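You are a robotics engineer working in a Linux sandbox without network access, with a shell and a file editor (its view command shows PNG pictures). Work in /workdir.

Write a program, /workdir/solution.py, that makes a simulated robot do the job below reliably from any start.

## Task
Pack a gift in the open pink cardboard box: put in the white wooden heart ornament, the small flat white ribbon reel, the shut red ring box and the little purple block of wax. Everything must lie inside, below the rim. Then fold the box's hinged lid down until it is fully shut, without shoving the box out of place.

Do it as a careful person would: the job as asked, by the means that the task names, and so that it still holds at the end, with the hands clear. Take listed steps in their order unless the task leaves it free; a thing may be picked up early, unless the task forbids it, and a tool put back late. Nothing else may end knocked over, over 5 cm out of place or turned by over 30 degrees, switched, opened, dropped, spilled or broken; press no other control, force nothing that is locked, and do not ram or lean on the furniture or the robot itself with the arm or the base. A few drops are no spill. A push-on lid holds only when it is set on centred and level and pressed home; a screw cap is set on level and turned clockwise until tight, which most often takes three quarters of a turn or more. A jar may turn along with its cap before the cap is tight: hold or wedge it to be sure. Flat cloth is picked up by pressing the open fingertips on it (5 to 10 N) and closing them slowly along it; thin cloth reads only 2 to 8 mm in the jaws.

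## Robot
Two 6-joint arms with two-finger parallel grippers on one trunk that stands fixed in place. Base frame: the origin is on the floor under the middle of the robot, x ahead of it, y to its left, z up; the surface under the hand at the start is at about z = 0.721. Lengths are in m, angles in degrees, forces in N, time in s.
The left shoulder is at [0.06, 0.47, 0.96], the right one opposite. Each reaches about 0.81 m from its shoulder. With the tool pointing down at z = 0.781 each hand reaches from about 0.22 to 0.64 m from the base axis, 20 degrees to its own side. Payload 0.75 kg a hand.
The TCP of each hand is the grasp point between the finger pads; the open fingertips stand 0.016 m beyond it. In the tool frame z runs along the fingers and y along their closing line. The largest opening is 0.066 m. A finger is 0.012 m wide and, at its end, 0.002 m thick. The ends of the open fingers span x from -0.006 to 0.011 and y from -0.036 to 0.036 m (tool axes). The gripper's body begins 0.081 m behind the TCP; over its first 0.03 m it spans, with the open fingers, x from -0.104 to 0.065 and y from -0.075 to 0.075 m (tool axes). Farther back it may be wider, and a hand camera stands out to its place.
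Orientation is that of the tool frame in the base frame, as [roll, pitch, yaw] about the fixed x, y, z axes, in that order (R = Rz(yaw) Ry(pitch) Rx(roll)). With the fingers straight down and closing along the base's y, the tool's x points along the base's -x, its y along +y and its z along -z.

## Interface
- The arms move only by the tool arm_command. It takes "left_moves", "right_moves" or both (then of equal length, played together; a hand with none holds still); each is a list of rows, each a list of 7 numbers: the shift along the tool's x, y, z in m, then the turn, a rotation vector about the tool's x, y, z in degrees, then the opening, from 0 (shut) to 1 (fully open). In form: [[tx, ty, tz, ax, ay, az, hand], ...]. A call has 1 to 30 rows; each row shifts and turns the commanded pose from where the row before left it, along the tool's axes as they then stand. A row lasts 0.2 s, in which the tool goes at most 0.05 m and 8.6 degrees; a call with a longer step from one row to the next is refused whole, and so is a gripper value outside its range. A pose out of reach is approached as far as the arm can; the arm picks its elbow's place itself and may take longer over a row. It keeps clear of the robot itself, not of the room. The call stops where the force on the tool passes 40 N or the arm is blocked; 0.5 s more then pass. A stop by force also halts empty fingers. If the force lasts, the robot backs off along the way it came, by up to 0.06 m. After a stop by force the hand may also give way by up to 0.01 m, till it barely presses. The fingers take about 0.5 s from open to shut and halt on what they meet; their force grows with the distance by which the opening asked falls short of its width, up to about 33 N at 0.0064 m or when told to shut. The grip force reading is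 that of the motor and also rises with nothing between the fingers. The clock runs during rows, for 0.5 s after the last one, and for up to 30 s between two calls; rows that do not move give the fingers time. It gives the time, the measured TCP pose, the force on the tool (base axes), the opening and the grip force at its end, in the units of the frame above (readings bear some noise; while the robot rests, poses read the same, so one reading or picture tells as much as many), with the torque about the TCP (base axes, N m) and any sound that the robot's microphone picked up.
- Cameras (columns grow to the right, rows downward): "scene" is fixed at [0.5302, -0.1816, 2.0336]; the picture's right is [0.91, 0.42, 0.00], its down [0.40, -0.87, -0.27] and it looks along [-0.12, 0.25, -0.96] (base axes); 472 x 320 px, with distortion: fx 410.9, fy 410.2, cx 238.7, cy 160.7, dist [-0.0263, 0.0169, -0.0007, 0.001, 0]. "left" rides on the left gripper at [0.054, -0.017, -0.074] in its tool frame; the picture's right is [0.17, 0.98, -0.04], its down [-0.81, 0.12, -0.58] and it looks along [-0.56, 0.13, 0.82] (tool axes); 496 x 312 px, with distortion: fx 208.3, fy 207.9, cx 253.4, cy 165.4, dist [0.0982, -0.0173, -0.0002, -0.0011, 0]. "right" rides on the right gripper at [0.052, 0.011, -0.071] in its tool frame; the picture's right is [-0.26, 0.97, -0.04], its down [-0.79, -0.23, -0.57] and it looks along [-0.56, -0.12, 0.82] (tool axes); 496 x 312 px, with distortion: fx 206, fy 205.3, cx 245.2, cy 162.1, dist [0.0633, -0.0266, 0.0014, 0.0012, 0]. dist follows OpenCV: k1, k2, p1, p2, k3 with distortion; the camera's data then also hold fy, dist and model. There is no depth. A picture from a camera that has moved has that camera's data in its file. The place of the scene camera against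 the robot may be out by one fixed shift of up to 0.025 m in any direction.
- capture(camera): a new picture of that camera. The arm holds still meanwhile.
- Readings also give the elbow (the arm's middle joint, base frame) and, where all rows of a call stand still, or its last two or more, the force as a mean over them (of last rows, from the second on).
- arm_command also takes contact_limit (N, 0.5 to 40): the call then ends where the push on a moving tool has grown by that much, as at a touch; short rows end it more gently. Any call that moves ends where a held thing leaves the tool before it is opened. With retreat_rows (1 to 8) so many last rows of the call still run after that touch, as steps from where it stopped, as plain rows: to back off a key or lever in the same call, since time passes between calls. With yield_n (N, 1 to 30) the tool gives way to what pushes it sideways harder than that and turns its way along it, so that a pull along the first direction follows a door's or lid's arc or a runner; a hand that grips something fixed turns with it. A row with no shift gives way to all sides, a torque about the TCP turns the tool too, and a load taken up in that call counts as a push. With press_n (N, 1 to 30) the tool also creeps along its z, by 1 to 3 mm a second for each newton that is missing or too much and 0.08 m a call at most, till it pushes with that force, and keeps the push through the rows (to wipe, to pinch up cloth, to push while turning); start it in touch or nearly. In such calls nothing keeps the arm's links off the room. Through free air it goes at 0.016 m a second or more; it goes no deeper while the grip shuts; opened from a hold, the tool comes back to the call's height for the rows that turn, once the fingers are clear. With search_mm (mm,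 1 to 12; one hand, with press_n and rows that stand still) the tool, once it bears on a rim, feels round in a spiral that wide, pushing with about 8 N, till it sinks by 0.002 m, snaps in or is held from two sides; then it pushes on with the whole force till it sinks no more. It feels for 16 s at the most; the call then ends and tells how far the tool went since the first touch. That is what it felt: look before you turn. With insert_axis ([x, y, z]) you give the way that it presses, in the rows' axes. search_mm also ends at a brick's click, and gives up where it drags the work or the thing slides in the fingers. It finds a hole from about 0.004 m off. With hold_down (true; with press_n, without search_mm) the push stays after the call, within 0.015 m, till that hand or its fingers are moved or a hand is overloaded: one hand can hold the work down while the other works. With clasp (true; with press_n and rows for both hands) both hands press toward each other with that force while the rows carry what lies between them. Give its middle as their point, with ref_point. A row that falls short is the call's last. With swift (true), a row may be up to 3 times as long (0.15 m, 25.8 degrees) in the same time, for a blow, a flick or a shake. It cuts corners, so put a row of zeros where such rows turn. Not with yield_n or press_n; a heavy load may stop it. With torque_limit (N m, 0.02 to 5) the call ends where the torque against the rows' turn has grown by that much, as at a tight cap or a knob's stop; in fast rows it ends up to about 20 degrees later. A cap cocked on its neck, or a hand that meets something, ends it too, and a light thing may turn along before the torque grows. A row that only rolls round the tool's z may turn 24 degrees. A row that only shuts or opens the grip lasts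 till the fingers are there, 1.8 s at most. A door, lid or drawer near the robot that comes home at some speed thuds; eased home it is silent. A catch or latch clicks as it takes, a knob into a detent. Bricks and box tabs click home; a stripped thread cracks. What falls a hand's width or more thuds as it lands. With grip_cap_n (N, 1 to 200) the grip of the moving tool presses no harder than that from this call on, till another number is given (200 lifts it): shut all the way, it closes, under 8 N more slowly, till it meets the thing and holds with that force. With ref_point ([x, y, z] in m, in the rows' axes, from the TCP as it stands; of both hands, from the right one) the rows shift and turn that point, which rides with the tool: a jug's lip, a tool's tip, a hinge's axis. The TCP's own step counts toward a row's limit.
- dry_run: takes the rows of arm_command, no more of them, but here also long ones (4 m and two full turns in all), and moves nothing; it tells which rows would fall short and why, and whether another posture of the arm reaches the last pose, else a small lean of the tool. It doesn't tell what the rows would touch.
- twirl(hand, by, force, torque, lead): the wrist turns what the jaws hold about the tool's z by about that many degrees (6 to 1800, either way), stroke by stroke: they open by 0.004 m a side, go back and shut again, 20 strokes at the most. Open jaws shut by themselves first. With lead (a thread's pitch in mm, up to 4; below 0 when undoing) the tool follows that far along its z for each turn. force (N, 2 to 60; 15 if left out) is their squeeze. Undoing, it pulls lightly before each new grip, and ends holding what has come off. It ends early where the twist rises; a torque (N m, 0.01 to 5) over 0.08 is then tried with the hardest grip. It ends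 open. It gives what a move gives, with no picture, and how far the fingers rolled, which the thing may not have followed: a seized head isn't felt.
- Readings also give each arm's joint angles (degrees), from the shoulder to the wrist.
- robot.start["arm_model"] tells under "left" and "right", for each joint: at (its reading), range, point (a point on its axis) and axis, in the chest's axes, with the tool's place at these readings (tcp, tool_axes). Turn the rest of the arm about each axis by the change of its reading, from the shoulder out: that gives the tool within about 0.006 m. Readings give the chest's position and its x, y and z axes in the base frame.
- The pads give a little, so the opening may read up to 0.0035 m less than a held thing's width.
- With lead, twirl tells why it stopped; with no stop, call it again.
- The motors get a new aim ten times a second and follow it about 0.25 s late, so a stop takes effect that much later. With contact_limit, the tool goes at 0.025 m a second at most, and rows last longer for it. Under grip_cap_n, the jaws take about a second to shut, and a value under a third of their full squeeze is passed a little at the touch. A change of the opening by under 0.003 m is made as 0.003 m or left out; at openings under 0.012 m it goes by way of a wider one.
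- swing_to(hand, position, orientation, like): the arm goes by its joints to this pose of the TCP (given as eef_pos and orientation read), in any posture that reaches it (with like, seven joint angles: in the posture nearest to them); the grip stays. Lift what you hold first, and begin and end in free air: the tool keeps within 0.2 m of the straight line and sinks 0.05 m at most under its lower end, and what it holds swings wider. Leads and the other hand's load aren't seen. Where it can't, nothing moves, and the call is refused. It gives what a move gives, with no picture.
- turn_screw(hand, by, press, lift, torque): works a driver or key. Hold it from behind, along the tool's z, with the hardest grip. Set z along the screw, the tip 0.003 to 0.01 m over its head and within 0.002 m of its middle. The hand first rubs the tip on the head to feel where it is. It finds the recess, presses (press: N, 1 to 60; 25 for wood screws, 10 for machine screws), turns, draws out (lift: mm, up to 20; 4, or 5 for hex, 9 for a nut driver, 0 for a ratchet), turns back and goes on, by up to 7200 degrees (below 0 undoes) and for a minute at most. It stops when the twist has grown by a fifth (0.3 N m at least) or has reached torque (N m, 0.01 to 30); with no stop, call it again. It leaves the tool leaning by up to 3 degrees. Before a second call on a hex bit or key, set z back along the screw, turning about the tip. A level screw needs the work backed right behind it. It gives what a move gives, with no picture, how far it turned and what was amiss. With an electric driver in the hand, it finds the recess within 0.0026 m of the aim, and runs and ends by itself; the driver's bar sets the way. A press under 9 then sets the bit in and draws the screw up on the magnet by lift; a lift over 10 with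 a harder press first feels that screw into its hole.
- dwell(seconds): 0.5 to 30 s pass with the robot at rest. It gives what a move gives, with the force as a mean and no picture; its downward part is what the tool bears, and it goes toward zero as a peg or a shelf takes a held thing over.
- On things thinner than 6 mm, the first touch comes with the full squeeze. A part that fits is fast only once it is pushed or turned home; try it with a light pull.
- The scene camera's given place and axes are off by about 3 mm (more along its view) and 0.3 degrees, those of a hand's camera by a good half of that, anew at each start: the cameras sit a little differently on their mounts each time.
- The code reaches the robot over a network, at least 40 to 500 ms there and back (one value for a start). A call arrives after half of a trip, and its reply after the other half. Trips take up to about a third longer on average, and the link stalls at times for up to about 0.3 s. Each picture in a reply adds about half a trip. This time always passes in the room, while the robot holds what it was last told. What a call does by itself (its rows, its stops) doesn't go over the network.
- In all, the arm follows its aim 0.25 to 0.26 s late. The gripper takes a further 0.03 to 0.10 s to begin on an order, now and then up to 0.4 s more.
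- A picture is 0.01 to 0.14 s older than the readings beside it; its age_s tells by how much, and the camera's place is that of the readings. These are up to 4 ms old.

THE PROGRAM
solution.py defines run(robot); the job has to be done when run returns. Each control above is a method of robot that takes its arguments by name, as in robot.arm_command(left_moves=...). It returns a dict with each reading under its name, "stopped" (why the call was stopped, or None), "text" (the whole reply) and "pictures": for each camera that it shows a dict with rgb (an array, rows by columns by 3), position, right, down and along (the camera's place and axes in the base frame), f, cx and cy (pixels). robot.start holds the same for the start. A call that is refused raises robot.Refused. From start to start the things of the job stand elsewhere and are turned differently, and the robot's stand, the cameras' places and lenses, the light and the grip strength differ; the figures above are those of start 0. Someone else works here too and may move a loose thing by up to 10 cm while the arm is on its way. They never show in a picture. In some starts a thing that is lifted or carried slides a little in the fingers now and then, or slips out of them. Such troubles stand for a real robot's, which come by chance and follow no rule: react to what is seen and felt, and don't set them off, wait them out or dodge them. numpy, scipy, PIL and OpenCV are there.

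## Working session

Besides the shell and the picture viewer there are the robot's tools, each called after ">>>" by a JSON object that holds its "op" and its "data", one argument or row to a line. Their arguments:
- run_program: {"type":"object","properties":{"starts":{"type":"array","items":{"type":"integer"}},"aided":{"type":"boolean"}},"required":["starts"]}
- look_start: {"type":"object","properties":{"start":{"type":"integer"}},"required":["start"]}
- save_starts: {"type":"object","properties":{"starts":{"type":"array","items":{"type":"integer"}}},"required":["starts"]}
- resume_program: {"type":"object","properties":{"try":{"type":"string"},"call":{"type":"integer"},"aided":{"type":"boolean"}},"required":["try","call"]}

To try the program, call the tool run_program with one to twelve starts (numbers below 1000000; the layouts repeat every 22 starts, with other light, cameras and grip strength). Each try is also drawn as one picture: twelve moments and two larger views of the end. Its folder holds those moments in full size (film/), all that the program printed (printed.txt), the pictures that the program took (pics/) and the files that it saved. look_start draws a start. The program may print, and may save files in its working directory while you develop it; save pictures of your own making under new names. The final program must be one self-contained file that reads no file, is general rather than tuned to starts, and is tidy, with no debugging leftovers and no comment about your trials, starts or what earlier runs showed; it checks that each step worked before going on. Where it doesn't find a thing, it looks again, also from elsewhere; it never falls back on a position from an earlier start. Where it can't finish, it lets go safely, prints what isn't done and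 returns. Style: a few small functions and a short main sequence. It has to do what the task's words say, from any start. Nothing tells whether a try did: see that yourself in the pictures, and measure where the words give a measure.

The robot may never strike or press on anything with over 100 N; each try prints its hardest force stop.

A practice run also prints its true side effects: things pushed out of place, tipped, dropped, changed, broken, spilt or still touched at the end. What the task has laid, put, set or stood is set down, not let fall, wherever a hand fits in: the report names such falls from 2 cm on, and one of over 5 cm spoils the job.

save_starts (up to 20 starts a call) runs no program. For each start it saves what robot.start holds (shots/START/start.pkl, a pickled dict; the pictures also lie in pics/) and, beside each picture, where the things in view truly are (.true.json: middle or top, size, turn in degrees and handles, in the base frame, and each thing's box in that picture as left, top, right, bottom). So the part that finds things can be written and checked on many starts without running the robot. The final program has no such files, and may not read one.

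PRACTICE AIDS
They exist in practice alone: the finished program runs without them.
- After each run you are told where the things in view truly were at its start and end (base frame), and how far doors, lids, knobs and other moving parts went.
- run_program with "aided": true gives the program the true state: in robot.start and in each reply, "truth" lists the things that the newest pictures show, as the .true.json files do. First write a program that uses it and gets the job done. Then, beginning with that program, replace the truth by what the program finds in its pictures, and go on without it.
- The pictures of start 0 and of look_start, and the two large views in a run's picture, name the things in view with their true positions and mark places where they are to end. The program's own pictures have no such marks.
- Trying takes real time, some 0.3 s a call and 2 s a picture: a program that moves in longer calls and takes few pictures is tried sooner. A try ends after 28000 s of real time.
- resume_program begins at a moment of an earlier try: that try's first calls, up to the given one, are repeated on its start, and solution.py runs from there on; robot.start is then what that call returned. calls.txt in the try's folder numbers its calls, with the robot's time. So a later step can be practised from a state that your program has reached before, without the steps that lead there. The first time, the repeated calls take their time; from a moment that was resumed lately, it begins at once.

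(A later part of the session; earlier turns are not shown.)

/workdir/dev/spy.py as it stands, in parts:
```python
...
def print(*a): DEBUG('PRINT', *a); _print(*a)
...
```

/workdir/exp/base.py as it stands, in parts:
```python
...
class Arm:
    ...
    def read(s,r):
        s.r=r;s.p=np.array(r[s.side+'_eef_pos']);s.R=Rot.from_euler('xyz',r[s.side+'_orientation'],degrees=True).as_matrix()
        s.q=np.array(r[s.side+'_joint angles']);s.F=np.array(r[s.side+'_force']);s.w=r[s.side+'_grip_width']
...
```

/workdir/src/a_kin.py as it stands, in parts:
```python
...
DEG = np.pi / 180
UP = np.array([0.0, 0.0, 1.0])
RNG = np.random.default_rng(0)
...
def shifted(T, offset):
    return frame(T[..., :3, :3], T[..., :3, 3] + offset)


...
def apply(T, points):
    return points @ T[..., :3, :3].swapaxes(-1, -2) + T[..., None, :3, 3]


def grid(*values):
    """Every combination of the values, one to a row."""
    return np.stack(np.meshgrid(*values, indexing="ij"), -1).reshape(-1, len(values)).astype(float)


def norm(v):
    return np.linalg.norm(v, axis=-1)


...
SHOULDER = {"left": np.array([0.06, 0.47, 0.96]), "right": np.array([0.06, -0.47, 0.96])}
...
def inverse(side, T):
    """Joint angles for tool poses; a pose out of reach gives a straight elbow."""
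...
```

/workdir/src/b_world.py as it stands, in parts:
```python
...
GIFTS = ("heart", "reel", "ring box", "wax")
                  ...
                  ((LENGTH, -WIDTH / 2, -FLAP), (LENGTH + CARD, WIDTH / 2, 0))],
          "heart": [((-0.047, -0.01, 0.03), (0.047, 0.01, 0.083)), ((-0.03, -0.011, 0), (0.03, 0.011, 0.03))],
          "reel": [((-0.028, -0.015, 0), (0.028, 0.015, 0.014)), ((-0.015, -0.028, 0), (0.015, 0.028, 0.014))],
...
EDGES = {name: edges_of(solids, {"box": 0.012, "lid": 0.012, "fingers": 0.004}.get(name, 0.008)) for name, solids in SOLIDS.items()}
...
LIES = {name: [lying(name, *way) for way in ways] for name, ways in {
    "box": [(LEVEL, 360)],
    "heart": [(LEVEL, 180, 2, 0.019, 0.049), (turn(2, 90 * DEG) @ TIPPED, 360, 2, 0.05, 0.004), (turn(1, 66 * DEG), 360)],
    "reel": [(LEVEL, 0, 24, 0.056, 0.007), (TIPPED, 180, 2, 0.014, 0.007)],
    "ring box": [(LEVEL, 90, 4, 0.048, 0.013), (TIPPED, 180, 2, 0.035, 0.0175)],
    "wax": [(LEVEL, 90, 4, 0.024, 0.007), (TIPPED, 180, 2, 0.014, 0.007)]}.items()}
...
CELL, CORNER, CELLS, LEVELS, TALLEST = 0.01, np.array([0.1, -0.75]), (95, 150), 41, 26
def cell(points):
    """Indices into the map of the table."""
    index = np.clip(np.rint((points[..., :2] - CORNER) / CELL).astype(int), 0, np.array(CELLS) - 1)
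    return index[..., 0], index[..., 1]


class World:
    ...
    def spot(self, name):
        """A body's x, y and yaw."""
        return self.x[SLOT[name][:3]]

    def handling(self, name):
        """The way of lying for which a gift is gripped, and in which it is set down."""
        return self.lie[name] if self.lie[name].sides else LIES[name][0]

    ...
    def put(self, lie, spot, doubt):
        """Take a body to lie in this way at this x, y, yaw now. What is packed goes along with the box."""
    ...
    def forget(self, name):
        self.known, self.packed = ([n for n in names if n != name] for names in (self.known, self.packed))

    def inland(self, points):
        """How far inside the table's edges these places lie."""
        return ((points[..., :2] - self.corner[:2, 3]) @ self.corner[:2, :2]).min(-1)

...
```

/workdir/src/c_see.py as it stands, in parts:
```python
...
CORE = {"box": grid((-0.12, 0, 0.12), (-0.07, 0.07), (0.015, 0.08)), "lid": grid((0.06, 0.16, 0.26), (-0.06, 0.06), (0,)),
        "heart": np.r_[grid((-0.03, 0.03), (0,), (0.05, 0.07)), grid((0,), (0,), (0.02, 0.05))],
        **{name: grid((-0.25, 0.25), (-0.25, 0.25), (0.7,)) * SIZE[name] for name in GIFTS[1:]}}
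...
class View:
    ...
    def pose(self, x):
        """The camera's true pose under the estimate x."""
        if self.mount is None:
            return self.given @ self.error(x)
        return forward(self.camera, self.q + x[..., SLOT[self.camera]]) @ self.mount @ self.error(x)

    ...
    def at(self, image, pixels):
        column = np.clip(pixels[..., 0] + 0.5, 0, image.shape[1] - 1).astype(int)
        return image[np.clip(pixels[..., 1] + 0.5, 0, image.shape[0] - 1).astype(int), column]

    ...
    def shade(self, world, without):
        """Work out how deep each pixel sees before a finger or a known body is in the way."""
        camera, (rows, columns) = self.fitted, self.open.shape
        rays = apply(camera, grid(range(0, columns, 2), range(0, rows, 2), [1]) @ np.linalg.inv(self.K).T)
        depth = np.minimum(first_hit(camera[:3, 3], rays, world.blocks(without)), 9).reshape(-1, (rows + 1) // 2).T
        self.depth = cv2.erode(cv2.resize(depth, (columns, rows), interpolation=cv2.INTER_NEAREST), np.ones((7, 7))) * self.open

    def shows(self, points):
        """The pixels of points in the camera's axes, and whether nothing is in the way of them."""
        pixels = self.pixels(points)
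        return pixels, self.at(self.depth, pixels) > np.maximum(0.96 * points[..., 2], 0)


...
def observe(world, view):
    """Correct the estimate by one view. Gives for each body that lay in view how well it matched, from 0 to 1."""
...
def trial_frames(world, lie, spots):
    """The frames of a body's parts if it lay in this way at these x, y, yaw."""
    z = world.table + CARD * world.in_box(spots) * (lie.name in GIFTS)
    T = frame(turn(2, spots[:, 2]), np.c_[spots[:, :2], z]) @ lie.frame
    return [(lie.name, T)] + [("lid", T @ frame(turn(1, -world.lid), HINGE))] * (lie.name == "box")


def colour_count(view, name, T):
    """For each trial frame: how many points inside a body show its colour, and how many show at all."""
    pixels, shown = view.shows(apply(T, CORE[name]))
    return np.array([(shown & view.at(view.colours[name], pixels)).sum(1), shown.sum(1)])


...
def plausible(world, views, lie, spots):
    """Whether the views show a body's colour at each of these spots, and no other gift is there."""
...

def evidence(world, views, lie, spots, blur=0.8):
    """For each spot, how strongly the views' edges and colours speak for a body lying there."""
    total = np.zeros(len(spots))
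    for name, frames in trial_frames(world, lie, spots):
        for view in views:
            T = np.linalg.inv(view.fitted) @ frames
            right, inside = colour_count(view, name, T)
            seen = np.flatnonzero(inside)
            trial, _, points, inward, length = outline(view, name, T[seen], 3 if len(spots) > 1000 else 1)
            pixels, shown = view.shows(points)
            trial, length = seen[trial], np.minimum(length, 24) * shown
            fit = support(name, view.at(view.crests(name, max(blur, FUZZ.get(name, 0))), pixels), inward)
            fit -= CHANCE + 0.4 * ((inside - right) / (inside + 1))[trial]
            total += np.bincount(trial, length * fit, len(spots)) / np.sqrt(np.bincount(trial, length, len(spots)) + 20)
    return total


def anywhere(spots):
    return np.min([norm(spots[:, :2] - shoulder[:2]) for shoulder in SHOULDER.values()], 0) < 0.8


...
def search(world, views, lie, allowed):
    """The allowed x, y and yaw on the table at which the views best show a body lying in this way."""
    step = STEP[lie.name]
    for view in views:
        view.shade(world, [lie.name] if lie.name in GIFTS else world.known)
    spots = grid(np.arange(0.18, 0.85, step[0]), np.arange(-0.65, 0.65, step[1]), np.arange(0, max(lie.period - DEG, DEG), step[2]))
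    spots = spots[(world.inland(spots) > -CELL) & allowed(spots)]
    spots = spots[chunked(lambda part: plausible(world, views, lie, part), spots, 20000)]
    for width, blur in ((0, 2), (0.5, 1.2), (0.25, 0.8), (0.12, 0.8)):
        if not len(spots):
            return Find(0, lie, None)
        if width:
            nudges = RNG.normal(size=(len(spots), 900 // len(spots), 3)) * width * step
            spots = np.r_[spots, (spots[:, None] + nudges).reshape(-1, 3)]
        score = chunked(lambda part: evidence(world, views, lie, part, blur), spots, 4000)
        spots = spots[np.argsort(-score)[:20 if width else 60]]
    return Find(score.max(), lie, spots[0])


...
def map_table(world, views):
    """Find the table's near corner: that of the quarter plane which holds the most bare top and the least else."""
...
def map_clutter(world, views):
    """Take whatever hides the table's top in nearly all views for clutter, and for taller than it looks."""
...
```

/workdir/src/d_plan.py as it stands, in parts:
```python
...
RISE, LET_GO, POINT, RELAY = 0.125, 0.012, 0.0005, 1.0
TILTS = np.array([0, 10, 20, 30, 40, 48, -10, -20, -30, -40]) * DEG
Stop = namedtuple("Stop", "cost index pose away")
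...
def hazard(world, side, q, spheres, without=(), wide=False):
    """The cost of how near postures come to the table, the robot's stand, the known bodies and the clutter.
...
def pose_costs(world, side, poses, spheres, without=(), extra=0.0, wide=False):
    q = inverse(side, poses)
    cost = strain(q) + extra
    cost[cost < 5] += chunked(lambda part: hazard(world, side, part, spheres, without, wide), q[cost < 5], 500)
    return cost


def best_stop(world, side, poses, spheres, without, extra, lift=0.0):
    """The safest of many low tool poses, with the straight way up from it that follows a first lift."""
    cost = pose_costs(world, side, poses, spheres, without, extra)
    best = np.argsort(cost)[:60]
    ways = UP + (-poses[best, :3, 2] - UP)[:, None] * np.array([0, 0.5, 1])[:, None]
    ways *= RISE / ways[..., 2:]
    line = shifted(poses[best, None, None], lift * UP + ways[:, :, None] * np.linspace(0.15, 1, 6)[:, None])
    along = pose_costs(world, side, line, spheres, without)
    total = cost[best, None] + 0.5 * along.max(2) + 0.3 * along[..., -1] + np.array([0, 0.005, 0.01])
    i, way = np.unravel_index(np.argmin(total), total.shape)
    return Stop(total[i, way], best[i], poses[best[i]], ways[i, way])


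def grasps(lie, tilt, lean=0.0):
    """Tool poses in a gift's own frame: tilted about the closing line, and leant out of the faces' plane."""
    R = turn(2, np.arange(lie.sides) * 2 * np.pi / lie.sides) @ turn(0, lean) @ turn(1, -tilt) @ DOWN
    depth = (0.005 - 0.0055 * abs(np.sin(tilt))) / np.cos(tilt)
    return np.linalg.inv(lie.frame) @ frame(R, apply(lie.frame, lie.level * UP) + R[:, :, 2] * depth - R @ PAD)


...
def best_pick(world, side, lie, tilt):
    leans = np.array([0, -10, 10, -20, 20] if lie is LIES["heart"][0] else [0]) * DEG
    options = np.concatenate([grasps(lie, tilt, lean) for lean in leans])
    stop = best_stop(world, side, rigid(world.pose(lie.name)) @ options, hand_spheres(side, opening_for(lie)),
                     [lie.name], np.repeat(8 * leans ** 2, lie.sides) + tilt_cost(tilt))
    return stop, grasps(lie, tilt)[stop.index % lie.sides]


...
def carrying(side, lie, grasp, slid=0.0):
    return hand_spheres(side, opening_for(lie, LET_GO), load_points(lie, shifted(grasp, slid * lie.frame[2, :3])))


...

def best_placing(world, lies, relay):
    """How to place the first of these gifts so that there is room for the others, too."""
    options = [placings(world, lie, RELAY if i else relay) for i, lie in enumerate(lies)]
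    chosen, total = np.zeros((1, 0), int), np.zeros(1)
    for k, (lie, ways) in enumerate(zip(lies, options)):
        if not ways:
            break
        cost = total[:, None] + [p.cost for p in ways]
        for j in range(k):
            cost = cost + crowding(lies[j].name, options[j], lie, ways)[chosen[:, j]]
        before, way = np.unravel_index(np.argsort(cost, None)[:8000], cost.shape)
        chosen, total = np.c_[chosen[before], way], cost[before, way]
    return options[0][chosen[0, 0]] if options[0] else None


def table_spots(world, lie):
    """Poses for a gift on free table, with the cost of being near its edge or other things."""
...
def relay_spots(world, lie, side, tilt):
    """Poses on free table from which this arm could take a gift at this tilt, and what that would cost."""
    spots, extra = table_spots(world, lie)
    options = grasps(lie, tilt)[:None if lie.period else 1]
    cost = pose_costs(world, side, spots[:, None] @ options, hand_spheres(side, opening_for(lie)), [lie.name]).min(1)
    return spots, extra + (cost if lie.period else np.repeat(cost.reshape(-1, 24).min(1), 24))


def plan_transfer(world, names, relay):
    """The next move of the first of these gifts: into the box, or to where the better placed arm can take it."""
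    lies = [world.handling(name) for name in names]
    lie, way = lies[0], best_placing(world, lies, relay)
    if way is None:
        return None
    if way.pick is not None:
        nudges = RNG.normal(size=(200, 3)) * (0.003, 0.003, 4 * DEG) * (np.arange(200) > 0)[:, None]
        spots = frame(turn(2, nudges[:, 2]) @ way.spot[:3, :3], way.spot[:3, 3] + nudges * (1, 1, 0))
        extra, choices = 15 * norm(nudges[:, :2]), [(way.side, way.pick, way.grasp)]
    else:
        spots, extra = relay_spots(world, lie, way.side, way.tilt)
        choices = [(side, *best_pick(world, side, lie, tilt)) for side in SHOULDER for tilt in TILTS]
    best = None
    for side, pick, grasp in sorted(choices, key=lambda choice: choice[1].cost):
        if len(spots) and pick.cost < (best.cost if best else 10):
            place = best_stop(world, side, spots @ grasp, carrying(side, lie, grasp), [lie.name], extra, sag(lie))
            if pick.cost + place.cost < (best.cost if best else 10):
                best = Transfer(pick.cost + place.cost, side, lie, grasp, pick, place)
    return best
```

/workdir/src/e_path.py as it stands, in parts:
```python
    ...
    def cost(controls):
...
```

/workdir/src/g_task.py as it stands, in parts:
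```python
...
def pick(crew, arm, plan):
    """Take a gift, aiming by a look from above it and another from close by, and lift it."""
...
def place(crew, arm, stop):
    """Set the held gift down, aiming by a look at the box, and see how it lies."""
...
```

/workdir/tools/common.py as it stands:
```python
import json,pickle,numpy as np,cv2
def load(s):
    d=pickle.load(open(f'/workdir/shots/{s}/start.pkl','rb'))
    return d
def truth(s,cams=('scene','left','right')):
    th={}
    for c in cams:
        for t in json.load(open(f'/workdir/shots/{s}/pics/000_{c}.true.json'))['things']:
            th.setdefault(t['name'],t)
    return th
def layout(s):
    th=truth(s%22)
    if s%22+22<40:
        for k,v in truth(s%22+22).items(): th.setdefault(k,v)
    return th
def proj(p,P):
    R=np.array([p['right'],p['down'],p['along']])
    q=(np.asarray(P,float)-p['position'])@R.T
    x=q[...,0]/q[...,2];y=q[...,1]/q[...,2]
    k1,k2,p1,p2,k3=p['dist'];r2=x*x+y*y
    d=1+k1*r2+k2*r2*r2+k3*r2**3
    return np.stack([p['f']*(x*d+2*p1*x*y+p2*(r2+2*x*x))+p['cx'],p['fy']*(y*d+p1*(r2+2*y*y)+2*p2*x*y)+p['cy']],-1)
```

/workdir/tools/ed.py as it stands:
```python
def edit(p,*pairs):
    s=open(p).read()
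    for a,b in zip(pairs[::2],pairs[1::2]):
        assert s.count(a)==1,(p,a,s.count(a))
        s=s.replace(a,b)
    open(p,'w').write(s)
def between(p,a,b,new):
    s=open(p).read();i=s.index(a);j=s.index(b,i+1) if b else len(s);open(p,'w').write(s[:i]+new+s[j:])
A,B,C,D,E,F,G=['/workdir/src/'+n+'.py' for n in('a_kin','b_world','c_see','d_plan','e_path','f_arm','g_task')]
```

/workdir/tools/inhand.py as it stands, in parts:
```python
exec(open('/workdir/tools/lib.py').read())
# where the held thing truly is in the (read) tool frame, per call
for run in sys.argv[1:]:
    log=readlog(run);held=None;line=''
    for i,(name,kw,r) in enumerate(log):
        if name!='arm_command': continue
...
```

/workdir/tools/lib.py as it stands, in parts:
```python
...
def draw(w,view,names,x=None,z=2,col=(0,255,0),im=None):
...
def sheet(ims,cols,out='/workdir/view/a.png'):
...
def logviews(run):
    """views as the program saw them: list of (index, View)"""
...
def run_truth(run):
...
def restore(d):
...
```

```bash
cd /workdir && export OMP_NUM_THREADS=1; python3 tools/brief.py 017_ | grep -v 'not packed: reel $' | cut -c1-330; python3 tools/inhand.py 017_start6 017_start9 | sed 's/\. */ /g'; grep -v -e 'see ' -e 'strayed? box' runs/017_start6/notes.txt | grep -m1 -B9 -A1 slipped | cut -c1-140;  grep 'locate heart' runs/017_start6/notes.txt runs/017_start16/notes.txt -h; grep -h 'locate reel' runs/017_start20/notes.txt | head -5
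```

```text
017_start0 hear/l30(0.1,0.1) reel/l30(0.1,0.2) ring/l30(0.1,0.1) wax/l10(0.0,0.3) g99 >99.0 >98.2 Sl[110.22__7._] T84 T58 T3 g0 >3.7 >3.8 Sl[15.78_0._]. T1. <170 ['click']>.. g0 >-0.4 >-1.0 calls 178
017_start6 hear/r30(0.4,0.3) <31 stopped in row 12 (right hand): the held thing left the tool; the comm> 
    [31] !!Trouble: the heart slipped out of the fingers <32 ['thud']> hear/r40(0.1,0.2) 
    [57] !!Trouble: the heart is not where it was reel/l20(0.1,0.1) ring/l40(0.2,0.2) wax/r20(0.0,0.1) wax/l30(0.1,0.0) 
    [226] !!Trouble: not packed: heart hear/r40(0.7,0.1) 
    [252] !!Trouble: the heart is not where it was 
    [303] !!Trouble: not packed: heart hear/r20(0.1,0.1) 
    [331] !!Trouble: the heart is not where it was hear/r20(0.1,0.1) 
    [355] !!Trouble: the heart is not where it was 
    [405] !!Trouble: not packed: heart 
    [405] !!Not done: the lid is open, and these are not known to be packed: heart calls 406
017_start9 hear/r10(0.1,0.0) <30 stopped in row 9 (right hand): the held thing left the tool; the comma> 
    [30] !!Trouble: the heart slipped out of the fingers hear/l30(0.5,0.0) reel/l40(0.2,0.2) ring/l10(0.0,0.4) wax/l30(0.2,0.1) g102 >101.7 >101.4 Sl[113.37__7._] T88 T60 T21 T3 g4.5 >3.1 >2.9 Sl[14.94_0._]....... T1. <211 ['click']>.. g1.5 >0.7 >-1.3 calls 219
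017_start15 hear/r48(1.4,0.2) 
    [33] !!Trouble: the fingers missed the heart hear/r30(0.5,0.3) reel/r20(0.0,0.7) ring/r48(0.2,0.6) wax/r20(0.1,0.5) g102 >102.7 >102.7 Sl[114.74__7._] T87 T60 T3 g3 >3.4 >3.2 Sr[15.17_0._] <205 ['click']> T1. g0 >-0.7 >-0.5 calls 213
017_start16 reel/r40(0.3,0.4) ring/r20(0.2,0.4) wax/r30(0.2,0.5) 
    [98] !!Trouble: not packed: heart hear/r20(0.4,0.3) g105 >104.9 >105.0 Sl[116.97__7._] T89 T61 T13 T3 g0 >6.2 >4.0 Sl[15.99_0._].... T1.... <186 ['click']>.. g0 >2.4 >0.5 calls 194
017_start20 hear/r40(0.5,0.1) ring/l40(0.2,0.2) wax/l10(0.1,0.6) 
    [295] !!Not done: the lid is open, and these are not known to be packed: reel calls 296
start6 30 heart F33 [ 6 -2 17 ] LOST
start6 109 ribbo F16 [ 3 1 12 ]
start6 136 ring  F20 [ 6 2 16 ] [139][ 3 -1 3 ]t1
start6 167 wax m F12 [ 3 -2 10 ]
start6 193 wax m F12 [ 1 2 11 ]
start9 29 heart F33 [ 1 -5 22 ] LOST
start9 61 heart F33 [ 7 -1 15 ]
start9 91 ribbo F16 [ 7 -5 16 ] [94][-2 2 -3 ]t6
start9 115 ring  F19 [ 5 3 14 ] [118][-2 -2 4 ]t7
start9 146 wax m F16 [ 3 -4 14 ] [149][3 2 2 ]t1
[20] locate reel [ 0.41  0.03 -0.02] [26.8, 5.6]
[20] locate heart [ 0.69 -0.2   0.5 ] [20.6, 0.3, 6.7]
[20] plan heart right 0.442 0.287 30
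[20] route 0.00369 0.00825 0.00825
[29] at grip [-1.1  -0.02 -1.49]
[30] TRUE hear 697 -197 770 -151 10
[30] grip heart 0.017 33.4
[31] ROBOT stopped in row 12 (right hand): the held thing left the tool; the commanded pose is now the measured one ['heard: thud, thud']
[31] TRUE hear 358 -178 55 -117 70
[31] PRINT Trouble: the heart slipped out of the fingers
[32] ROBOT None ['heard: thud']
[20] locate heart [ 0.69 -0.2   0.5 ] [20.6, 0.3, 6.7]
[54] locate heart [ 0.48 -0.18  2.29] [4.8, -0.2, 9.8]
[77] locate heart [ 0.55 -0.23  2.33] [3.8, 0.9, 2.9]
[97] locate heart [ 0.56 -0.24  2.28] [2.8, -0.7, 3.3]
[97] locate heart [0.57 0.31 0.15] [-12.5, -10.5, -7.5]
[248] locate heart [ 0.71 -0.42  2.38] [5.1, 0.7, 6.4]
[272] locate heart [ 0.85 -0.57  2.35] [2.5, -0.1, 2.2]
[292] locate heart [0.83 0.62 1.33] [2.7, -0.9, 2.7]
[292] locate heart None [0.0, -5.4, -10.1]
[324] locate heart [ 0.63 -0.34  2.33] [6.2, -0.4, 5.0]
[352] locate heart [ 0.54 -0.25  2.35] [10.3, 0.6, 7.6]
[374] locate heart [ 0.52 -0.22  2.36] [3.5, 1.5, 4.3]
[392] locate heart [ 0.47 -0.17  2.35] [3.2, 0.1, 4.7]
[392] locate heart [0.56 0.32 0.78] [-7.8, -6.3, -7.8]
[20] locate heart [ 0.64 -0.24  1.3 ] [10.4, -0.3, 5.0]
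[118] locate heart [ 0.64 -0.24  1.32] [9.4, -0.4, 4.1]
[21] locate reel [ 0.35 -0.2   0.36] [18.2, 2.6]
[120] locate reel [ 0.35 -0.2  -0.25] [21.8, 2.3]
[148] locate reel [ 0.35 -0.2  -0.17] [17.0, 3.4]
[176] locate reel [ 0.35 -0.2   0.  ] [16.1, 1.9]
[203] locate reel [ 0.35 -0.2  -0.08] [22.5, 3.7]
```

```bash
cd /workdir && grep -v -e 'strayed? box' -e route runs/017_start15/notes.txt | grep -m1 -B9 -A1 missed | cut -c1-140;  grep -v -e 'see ' -e 'strayed? box' runs/017_start9/notes.txt | grep -m1 -B6 -A1 slipped | cut -c1-140; grep -e 'TRUE.*hear' -e 'locate heart' runs/017_start9/notes.txt | head -8 | cut -c1-100
```

```text
[22] locate wax [0.36 0.05 0.  ] [7.5, 3.6]
[22] locate ring box [ 0.37 -0.1   1.08] [15.0, 8.0]
[22] locate reel [ 0.37 -0.19  0.17] [19.7, 5.2]
[22] locate heart [ 0.31 -0.44  1.5 ] [4.9, 0.2, 6.0]
[22] plan heart right 1.38 0.215 48
[26] see r reel:0.87 hear:0.62 fing:0.54 lid 102.9
[29] see r reel:0.47 hear:0.62 lid 102.9
[31] at grip [0.83 0.51 0.74]
[32] grip heart 0 19.8
[33] PRINT Trouble: the fingers missed the heart
[37] locate box [ 0.61 -0.07  5.04] [5.7]
[20] route 0.000247 0.0118 0.0118
[28] at grip [-0.8  -0.07  0.07]
[29] TRUE hear 465 -66 762 -175 2
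[29] grip heart 0.017 33.2
[30] ROBOT stopped in row 9 (right hand): the held thing left the tool; the commanded pose is now the measured one []
[30] TRUE hear 458 -65 762 -173 2
[30] PRINT Trouble: the heart slipped out of the fingers
[31] TRUE hear 459 -67 762 -173 0
[1] TRUE hear 466 -68 762 -173 0; box 643 187 768 -31 0; ribb 304 55 727 147 0; wax  312 265 727 -37
[20] locate heart [ 0.46 -0.07  0.13] [16.7, 0.9, 1.2]
[29] TRUE hear 465 -66 762 -175 2
[30] TRUE hear 458 -65 762 -173 2
[31] TRUE hear 459 -67 762 -173 0
[51] locate heart [ 0.46 -0.06  0.11] [15.0, 1.7, 1.3]
[61] TRUE hear 459 -68 763 -173 11
[62] TRUE hear 423 -62 903 -174 12
```

```bash
cd /workdir && export OMP_NUM_THREADS=1; cat >> tools/lib.py <<'E'
def world_at(run,i,first=None):
    """the program's world after view i, with the clutter mapped from the views first..i; and these views"""
    seen={s[0]:s for s in pickle.load(open(f'/workdir/runs/{run}/seen.pkl','rb'))}
    w=restore(seen[max(k for k in seen if k<=i)][2]);vs=[]
    if first is not None:
        vs=[v for v in logviews(run) if first[0]<=v.i<=first[1] and v.i in seen]
        for v in vs: v.fitted=v.pose(restore(seen[v.i][2]).x);observe(copy(restore(seen[vs[-1].i][2])),v)
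        w0=restore(seen[min(k for k in seen if k>first[1])][1]);map_table(w0,vs);map_clutter(w0,vs);w.room=w0.room;w.corner=w0.corner
    return w,vs
E
grep -e plan -e 'locate heart' runs/017_start20/notes.txt | head -4; cat > /tmp/t23.py <<'E'
exec(open('/workdir/tools/lib.py').read())
for run,i,f,names in (('017_start20',50,(0,21),GIFTS[1:]),('017_start16',24,(0,20),GIFTS)):
    w,vs=world_at(run,i,f);print(w.known,w.packed)
    lies=[w.handling(n) for n in names];way=best_placing(w,lies,1.)
    print(way.cost,way.side,way.tilt/DEG,way.spot[:3,3],way.pick and way.pick.cost)
    P=way.spot@way.grasp
    for h in(0,.03,.06,.09,.13,.16): print(h,inverse(way.side,shifted(P,h*UP))/DEG,inverse(way.side,shifted(P,h*P[:3,2]/P[2,2]))/DEG)
    p=plan_transfer(w,list(names),1.);print(p and p.cost)
    print([(s[0],int(t/DEG),round(best_pick(w,s,lies[0],t)[0].cost,1)) for s in SHOULDER for t in TILTS])
E
python3 /tmp/t23.py | sed 's/np.float64//g'
```

```text
[21] locate heart [ 0.33 -0.32  1.13] [9.2, 1.1, 4.4]
[21] plan heart right 0.475 0.12 40
[46] plan ring box left 0.193 0.19 40
[70] plan wax left 0.0758 0.627 10
['box', 'lid', 'wax', 'ring box', 'reel', 'heart'] ['heart']
0.7052770012758354 right -20.0 [ 0.54 -0.05  0.73] 0.024316105704473828
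0 [ 37.57  63.06  48.98  13.9   51.91 139.37] [ 37.57  63.06  48.98  13.9   51.91 139.37]
0.03 [ 37.57  59.84  49.43  13.41  54.61 140.19] [ 36.95  57.4   54.37  14.05  52.32 138.75]
0.06 [ 37.57  57.07  48.97  12.92  57.76 141.07] [ 36.32  52.31  58.4   14.06  53.49 138.36]
0.09 [ 37.57  54.78  47.56  12.44  61.36 142.01] [ 35.67  47.67  61.35  13.97  55.28 138.13]
0.13 [ 37.57  52.6   44.03  11.86  66.94 143.35] [ 34.76  42.09  63.87  13.77  58.46 138.  ]
0.16 [ 37.57  51.81  39.8   11.48  71.86 144.43] [ 34.05  38.34  64.79  13.59  61.37 138.  ]
None
[('l', 0, (inf)), ('l', 10, (inf)), ('l', 20, (inf)), ('l', 29, (inf)), ('l', 40, (inf)), ('l', 48, (inf)), ('l', -10, (inf)), ('l', -20, (inf)), ('l', -29, (inf)), ('l', -40, (inf)), ('r', 0, (0.0)), ('r', 10, (0.1)), ('r', 20, (0.1)), ('r', 29, (0.1)), ('r', 40, (0.2)), ('r', 48, (0.3)), ('r', -10, (0.0)), ('r', -20, (0.0)), ('r', -29, (0.0)), ('r', -40, (0.1))]
['box', 'lid', 'wax', 'ring box', 'reel', 'heart'] []
1.038580715578882 left 10.0 [0.56 0.15 0.71] None
0 [-34.    56.8   53.14   3.93  60.72 -21.8 ] [-34.    56.8   53.14   3.93  60.72 -21.8 ]
0.03 [-34.    54.15  52.38   3.81  64.13 -21.54] [-34.19  52.83  54.96   3.89  62.87 -21.84]
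0.06 [-34.    51.96  50.72   3.7   67.96 -21.27] [-34.38  49.27  55.91   3.84  65.5  -21.84]
0.09 [-34.    50.29  48.08   3.6   72.26 -20.97] [-34.57  46.1   56.02   3.79  68.56 -21.82]
0.13 [-34.    49.12  42.64   3.5   78.86 -20.55] [-34.83  42.53  54.87   3.72  73.28 -21.77]
0.16 [-34.    49.37  36.44   3.44  84.81 -20.19] [-35.04  40.4   53.     3.69  77.3  -21.71]
None
[('l', 0, (inf)), ('l', 10, (inf)), ('l', 20, (inf)), ('l', 29, (inf)), ('l', 40, (inf)), ('l', 48, (inf)), ('l', -10, (inf)), ('l', -20, (inf)), ('l', -29, (inf)), ('l', -40, (inf)), ('r', 0, (0.5)), ('r', 10, (0.3)), ('r', 20, (0.4)), ('r', 29, (0.6)), ('r', 40, (0.8)), ('r', 48, (0.8)), ('r', -10, (0.4)), ('r', -20, (0.6)), ('r', -29, (0.7)), ('r', -40, (0.7))]
```

```bash
cd /workdir && export OMP_NUM_THREADS=1; cat > /tmp/t24.py <<'E'
exec(open('/workdir/tools/lib.py').read())
w,vs=world_at('017_start20',50,(0,21));names=GIFTS[1:]
lies=[w.handling(n) for n in names];way=best_placing(w,lies,1.);P=way.spot@way.grasp;sp=carrying(way.side,lies[0],way.grasp)
print(apply(np.linalg.inv(w.pose('box')),np.array([way.spot[:3,3],w.pose('heart')[:3,3]])),(np.linalg.inv(w.pose('box'))@P)[:3,:3])
for h in(0,.02,.04,.06,.09,.13):
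    print(h,[[round(float(hazard(w,way.side,inverse(way.side,shifted(P,d)),sp,[n for n in w.known if n!=k])),1) for k in('box','lid','heart')] for d in(h*UP,h*P[:3,2]/P[2,2])])
w,vs=world_at('017_start16',24,(0,20));lie=LIES['heart'][0]
s,e=table_spots(w,lie);print(len(s)//24,e.min() if len(e) else 0,s[::24,:2,3].tolist()[:20],w.corner[:2,3])
s,e=relay_spots(w,lie,'left',10*DEG);print(np.sort(e)[:5])
im=np.dstack([np.clip(w.room[:,:,1]*2000,0,200)]*3).astype(np.uint8);im[...,0]=np.where(w.inland(grid(*map(np.arange,CELLS))*CELL+CORNER).reshape(CELLS)>0,im[...,0],255)
for n in w.known:
    im[cell(apply(w.pose(n),EDGES[n].middle))]=(0,0,255)
sheet([cv2.resize(im[::-1,::-1],None,fx=4,fy=4,interpolation=0),draw(w,vs[0],[],z=1.3)],2)
E
python3 /tmp/t24.py | cut -c1-400
```

```text
[[ 0.08 -0.01  0.01]
 [ 0.03  0.03  0.  ]] [[-0.94 -0.   -0.34]
 [-0.    1.   -0.  ]
 [ 0.34  0.   -0.94]]
0 [[0.5, 0.0, 0.3], [0.5, 0.0, 0.3]]
0.02 [[0.3, 0.0, 21.1], [21.2, 0.0, 21.1]]
0.04 [[0.0, 0.0, 21.1], [0.2, 0.0, 0.4]]
0.06 [[0.0, 0.0, 21.1], [0.2, 0.0, 0.1]]
0.09 [[0.0, 0.0, 0.1], [0.4, 0.0, 0.0]]
0.13 [[0.0, 0.0, 0.0], [0.0, 0.0, 0.0]]
208 0.0001486806368718735 [[0.5399999999999998, -0.17999999999999983], [0.5399999999999998, -0.1599999999999998], [0.5599999999999998, -0.19999999999999984], [0.5599999999999998, -0.17999999999999983], [0.5799999999999998, -0.21999999999999986], [0.5799999999999998, -0.19999999999999984], [0.5799999999999998, -0.17999999999999983], [0.5999999999999999, -0.23999999999999988], [0.5999999999999999, -
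[0.05 0.05 0.05 0.05 0.05]
```

View /workdir/view/a.png

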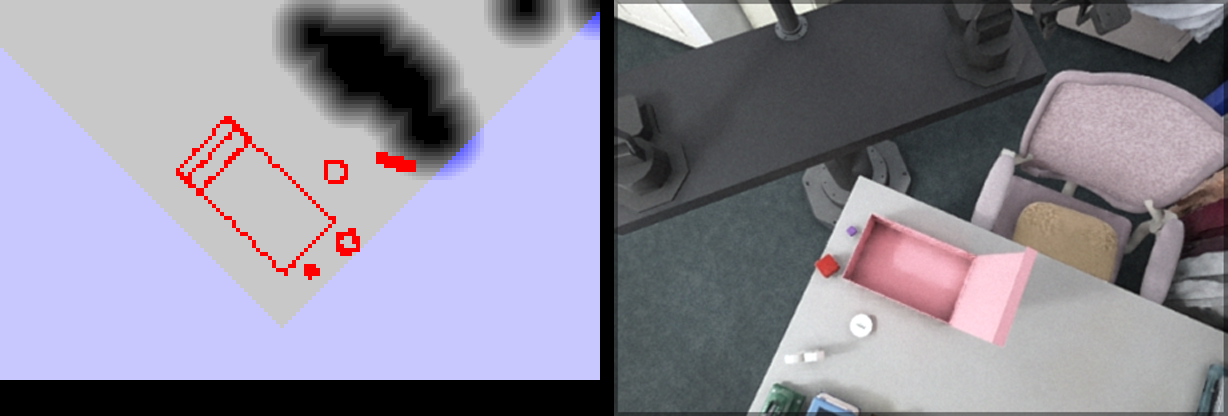

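```bash
cd /workdir && export OMP_NUM_THREADS=1; cat > /tmp/e4.py <<'E'
exec(open('/workdir/tools/ed.py').read())
edit(B,'''"heart": [((-0.047, -0.01, 0.03), (0.047, 0.01, 0.083)), ((-0.03, -0.011, 0), (0.03, 0.011, 0.03))],''','''"heart": [((-0.046, -0.01, 0), (0.046, 0.01, 0.083))],''')
between(D,'''    cost = pose_costs(world, side, poses, spheres, without, extra)
    best = np.argsort(cost)[:60]''','def grasps','''    cost, best = pose_costs(world, side, poses, spheres, without, extra), Stop(np.inf, 0, None, None)
    for part in np.array_split(np.argsort(cost), len(cost) // 60 + 1)[:20]:
        if cost[part[0]] + 0.1 > min(best.cost, 5):
            break
        ways = UP + (-poses[part, :3, 2] - UP)[:, None] * np.array([0, 0.5, 1])[:, None]
        ways *= RISE / ways[..., 2:]
        line = shifted(poses[part, None, None], lift * UP + ways[:, :, None] * np.linspace(0.1, 1, 7)[:, None])
        along = pose_costs(world, side, line, spheres, without)
        total = cost[part, None] + 0.5 * along.max(2) + 0.3 * along[..., -1] + np.array([0, 0.005, 0.01])
        i, way = np.unravel_index(np.argmin(total), total.shape)
        if total[i, way] < best.cost:
            best = Stop(total[i, way], part[i], poses[part[i]], ways[i, way])
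    return best


''')
edit(D,'''def best_placing(world, lies, relay):
    """How to place the first of these gifts so that there is room for the others, too."""''','''def best_placings(world, lies, relay):
    """How to place the first of these gifts so that there is room for the others, too: one way to a grip, the best first."""''',
'''    return options[0][chosen[0, 0]] if options[0] else None
''','''    grips = {}
    for way in (options[0][i] for i in chosen[:, :1].ravel()):
        grips.setdefault((way.side, way.tilt), way)
    return list(grips.values())
''')
between(D,'def plan_transfer','    if way.pick is not None','''def transfer(world, lie, way):
    """A move of a gift toward this placing: into the box, or to where the placing arm can take it."""
''')
s=open(D).read().rstrip('\n')+'''


def plan_transfer(world, names, relay):
    """The next move of the first of these gifts, or None if there is no safe one."""
    lies, plans = [world.handling(name) for name in names], []
    for way in best_placings(world, lies, relay):
        plans += filter(None, [transfer(world, lies[0], way)])
        if plans and plans[-1].cost < 1.5:
            break
    return min(plans, key=lambda plan: plan.cost, default=None)


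'''
open(D,'w').write(s)
E
python3 /tmp/e4.py; cat > /tmp/t23.py <<'E'
exec(open('/workdir/tools/lib.py').read())
for run,i,f,names in (('017_start20',50,(0,21),GIFTS[1:]),('017_start16',24,(0,20),GIFTS)):
    w,vs=world_at(run,i,f);t=time.time()
    p=plan_transfer(w,list(names),1.);print(p and (p.side,p.pick.cost,p.place.cost,p.place.pose[:3,3]),time.time()-t)
w,vs=world_at('017_start15',23,(0,22));tw=run_truth('017_start15');w.put(LIES['heart'][0],tw.spot('heart')+(0,-.005,0),[.001]*3)
w2,_=world_at('017_start15',26)
sheet([draw(w2,v,['heart'],z=.93,col=(0,0,255),im=draw(w,v,['heart'],z=.93)) for v in vs],3)
E
python3 /tmp/t23.py
```

```text
('right', np.float64(0.008640401245544209), np.float64(0.9031347037741293), array([ 0.53, -0.06,  0.75])) 2.094486713409424
('right', np.float64(0.40394864460441776), np.float64(0.19446559068780808), array([0.5 , 0.  , 0.78])) 6.0073466300964355
```

View /workdir/view/a.png

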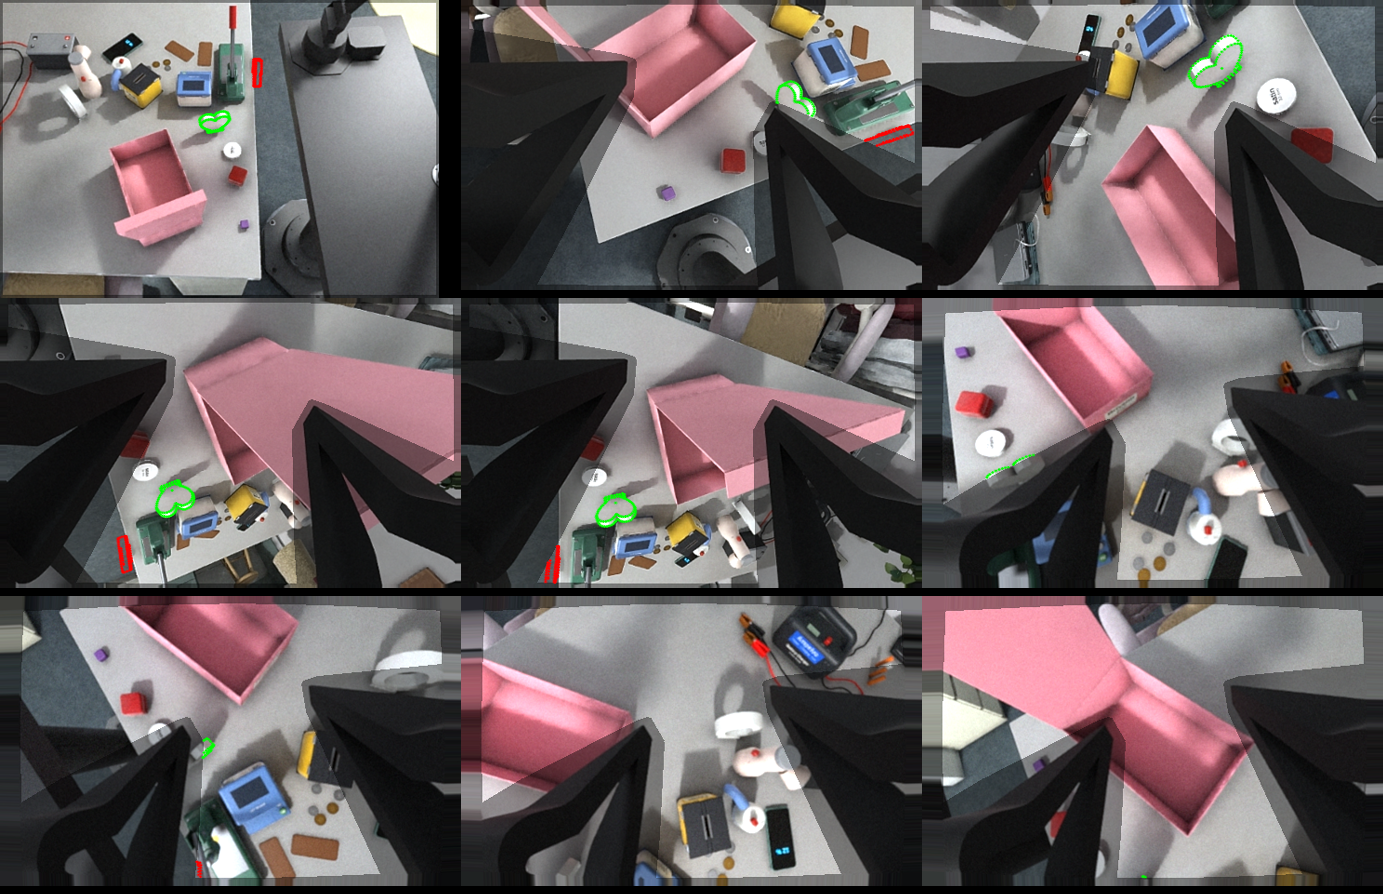

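```bash
cd /workdir && export OMP_NUM_THREADS=1; cat > /tmp/t25.py <<'E'
exec(open('/workdir/tools/lib.py').read())
w,vs=world_at('017_start15',23,(0,22));tw=run_truth('017_start15');lie=LIES['heart'][0]
print(w.known,w.table-tw.table)
for v in vs: v.shade(w,['heart'])
s=tw.spot('heart')+RNG.normal(size=(900,3))*(.005,.005,.05)
e=evidence(w,vs,lie,s);b=s[e.argmax()][None];print(e.max(),b-tw.spot('heart'),plausible(w,vs,lie,b),plausible(w,vs,lie,s).mean())
for v in vs:
    T=np.linalg.inv(v.fitted)@trial_frames(w,lie,b)[0][1];px,sh=v.shows(apply(T,CORE['heart']));c=np.log(v.at(v.rgb,px)[sh])
    print(v.i,evidence(w,[v],lie,b),evidence(w,[v],lie,b,2),colour_count(v,'heart',T).ravel(),np.c_[c[:,0]-c[:,1],c[:,2]-c[:,1],c[:,1]].T.astype(float).round(2).tolist())
print(search(w,vs,lie,anywhere)[::2])
E
python3 /tmp/t25.py
```

```text
['box', 'lid', 'wax', 'ring box'] 0.002623983422562981
12.899397557656481 [[ 0.   -0.01  0.02]] [ True] 1.0
3 [1.88] [0.67] [6 6] [[0.04, 0.01, -0.01, -0.02, 0.06, 0.02], [-0.02, 0.0, -0.01, 0.01, 0.01, 0.01], [0.0, 0.28, 0.13, 0.4, -0.02, 0.06]]
6 [3.58] [1.99] [4 4] [[0.02, 0.03, -0.01, 0.0], [-0.03, -0.02, -0.01, -0.02], [-0.01, -0.03, 0.11, 0.03]]
9 [3.62] [3.18] [6 6] [[0.01, -0.02, -0.01, -0.03, 0.02, -0.01], [-0.01, 0.0, -0.0, 0.02, -0.01, -0.02], [-0.04, 0.25, 0.08, 0.4, -0.01, -0.24]]
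11 [1.64] [0.7] [6 6] [[0.03, 0.02, 0.0, 0.0, 0.02, 0.02], [-0.01, -0.03, -0.01, 0.0, -0.0, -0.02], [-0.04, -0.04, 0.02, 0.0, -0.11, -0.05]]
13 [2.05] [0.63] [6 6] [[0.01, 0.01, 0.02, 0.01, 0.02, 0.01], [-0.02, -0.02, 0.0, 0.0, -0.01, -0.01], [-0.03, -0.06, -0.0, -0.0, -0.11, -0.01]]
16 [0.] [0.] [0 0] [[], [], []]
18 [0.13] [-0.06] [1 1] [[0.01], [0.0], [-0.05]]
20 [0.] [0.] [0 0] [[], [], []]
22 [0.] [0.] [0 0] [[], [], []]
(np.float64(4.779678981139247), array([ 0.31, -0.44,  1.5 ]))
```

```bash
cd /workdir && export OMP_NUM_THREADS=1; cat > /tmp/t26.py <<'E'
exec(open('/workdir/tools/lib.py').read())
import re
for d in sorted(glob.glob('/workdir/runs/01[567]_start*')):
    seen=pickle.load(open(d+'/seen.pkl','rb'));out=[]
    for l in open(d+'/notes.txt'):
        m=re.match(r'\[(\d+)\] locate (heart|reel) \[(.*?)\] \[(.*?),',l)
        if m:
            nxt=[s for s in seen if s[0]>int(m[1])]
            if nxt: out.append(f"{m[2][0]}{restore(nxt[0][1]).inland(np.array(m[3].split(),float))*100:.0f}:{float(m[4]):.0f}")
    print(d[-10:],' '.join(out[:22]))
E
python3 /tmp/t26.py
```

```text
015_start0 r4:8 h7:11 r8:10
015_start3 r4:13 h6:10 r5:15
015_start6 r8:27 h14:20 r8:26 h14:19 r8:28 h7:18 r8:25 h7:17 r8:24 h7:18
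015_start8 r10:14 h18:12
016_start0 r4:7 h7:9 r4:13 h7:16 r5:11 h18:11 h40:12 r4:12
016_start1 r7:22 h9:16 r12:19
16_start11 r12:24 h11:14 h25:9
16_start15 r8:22 h14:13 h20:10 h21:11
016_start2 r8:18 h13:15 h10:11
016_start8 r11:13 h19:9 h36:9
017_start0 r4:14 h7:14
17_start15 r7:20 h3:5 r7:14 h14:11
17_start16 r18:21 h9:10 h9:9
17_start20 r7:18 h3:9 r6:22 r7:17 r7:16 r6:22 r6:17 r7:20 r7:19
017_start6 r8:27 h14:21 r8:20 h-0:5 r8:19 h1:4 r8:31 h2:3 h5:-12 h1:5 h1:2 h-2:3 h0:6 h-1:10 h-0:4 h-1:3 h3:-8
017_start9 r4:17 h20:17 r3:12 h19:15
```

```bash
cd /workdir && export OMP_NUM_THREADS=1; cat > /tmp/e5.py <<'E'
exec(open('/workdir/tools/ed.py').read())
edit(C,'''            trial, length = seen[trial], np.minimum(length, 24) * shown
''','''            trial, length = seen[trial], balanced(trial, inward, np.minimum(length, 24) * shown)
''',
'''def evidence(''','''def balanced(trial, inward, length):
    """Lengths weighted so that the edges of one direction, which any strip would bear out, do not prevail in a trial."""
    doubled = inward[:, 0] ** 2 - inward[:, 1] ** 2, 2 * inward[:, 0] * inward[:, 1]
    return length * (1 - sum(d * (np.bincount(trial, d * length) / (np.bincount(trial, length) + 1))[trial] for d in doubled))


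def evidence(''',
'''        spots = spots[np.argsort(-score)[:20 if width else 60]]
''','''        spots = spots[np.argsort(-score)]
        _, peaks = np.unique(np.rint(spots / (apart * step)), axis=0, return_index=True)
        spots = spots[np.sort(peaks)[:kept]]
''',
'for width, blur in ((0, 2), (0.5, 1.2), (0.25, 0.8), (0.12, 0.8)):','for width, blur, apart, kept in ((0, 2, 3, 150), (0.5, 1.2, 2, 20), (0.3, 0.8, 0.5, 10), (0.12, 0.8, 1, 1)):',
'900 // len(spots), 3','max(900 // len(spots), 16), 3',
'(world.inland(spots) > -CELL)','(world.inland(spots) > 0.01)')
E
cat > /tmp/t27.py <<'E'
exec(open('/workdir/tools/lib.py').read())
import re
runs=[d.split('/')[-1] for d in sorted(glob.glob('/workdir/runs/01[67]_start*'))][int(sys.argv[1])::2]
for run in runs+['017_start6:%d'%k for k in((1,8) if sys.argv[1]=='0' else (4,9))]:
    run,_,k=run.partition(':');N=open(f'/workdir/runs/{run}/notes.txt').read()
    i=int(re.findall(r'\[(\d+)\] locate heart',N)[int(k or 0)]);i0=max(int(j) for j in re.findall(r'\[(\d+)\] locate box',N) if int(j)<i)
    w,vs=world_at(run,i,(i0,i));tw=run_truth(run);out=[];t=time.time()
    for n in ('reel','heart'):
        if n in w.packed: continue
        w.forget(n);f=search(w,vs,LIES[n][0],anywhere);ok=f.spot is not None and norm((f.spot-tw.spot(n))[:2])<.025
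        far=lambda s:anywhere(s)&(norm(s[:,:2]-tw.spot(n)[:2])>.08)
        out.append(f"{n} {f.score:.1f}{'' if ok else ' MISS'} false "+' '.join(f'{search(w,vs,l,far).score:.1f}' for l in LIES[n]))
        if ok: w.put(f.lie,f.spot,[.001]*3)
    print(run,k,' | '.join(out),round(time.time()-t))
E
python3 /tmp/e5.py; python3 /tmp/t27.py 0 & python3 /tmp/t27.py 1; wait
```

```text
016_start0  reel 7.1 false 0.4 0.7 | heart 6.7 false 0.8 0.7 0.9 49
016_start11  reel 23.6 false 2.9 1.7 | heart 9.8 false 2.2 1.7 2.4 28
016_start2  reel 17.4 false -0.1 1.3 | heart 9.6 false 1.4 0.9 1.4 30
017_start0  reel 13.9 false 0.1 0.7 | heart 9.9 false 0.4 0.0 0.0 46
017_start16  reel 20.1 false -0.0 0.4 | heart 7.7 false 0.2 -0.3 0.6 29
017_start6  reel 26.5 false 0.6 0.8 | heart 16.8 false 1.0 0.5 1.0 30
017_start6 1 reel 19.9 false -0.0 0.4 | heart 0.2 MISS false 0.3 -0.5 1.0 29
017_start6 8 heart 0.6 MISS false 0.9 -1.0 0.2 41
016_start1  reel 22.2 false -0.5 0.7 | heart 10.1 false 0.4 -1.0 -0.0 27
016_start15  reel 21.7 false 0.9 0.9 | heart 10.9 false 1.5 1.1 1.3 32
016_start8  reel 12.6 false 0.4 1.4 | heart 6.3 false 0.9 0.6 1.1 39
017_start15  reel 19.5 false 0.9 0.7 | heart 11.4 false 1.4 1.4 1.9 32
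017_start20  reel 16.9 false 0.2 1.3 | heart 7.9 false 1.0 0.3 1.7 36
017_start9  reel 16.4 false 0.6 0.9 | heart 12.9 false 0.7 0.8 0.8 45
017_start6 4 reel 29.5 false -0.9 0.4 | heart -0.0 MISS false -0.0 -1.5 0.2 46
017_start6 9 heart 0.9 MISS false 0.4 -0.2 0.3 23
```

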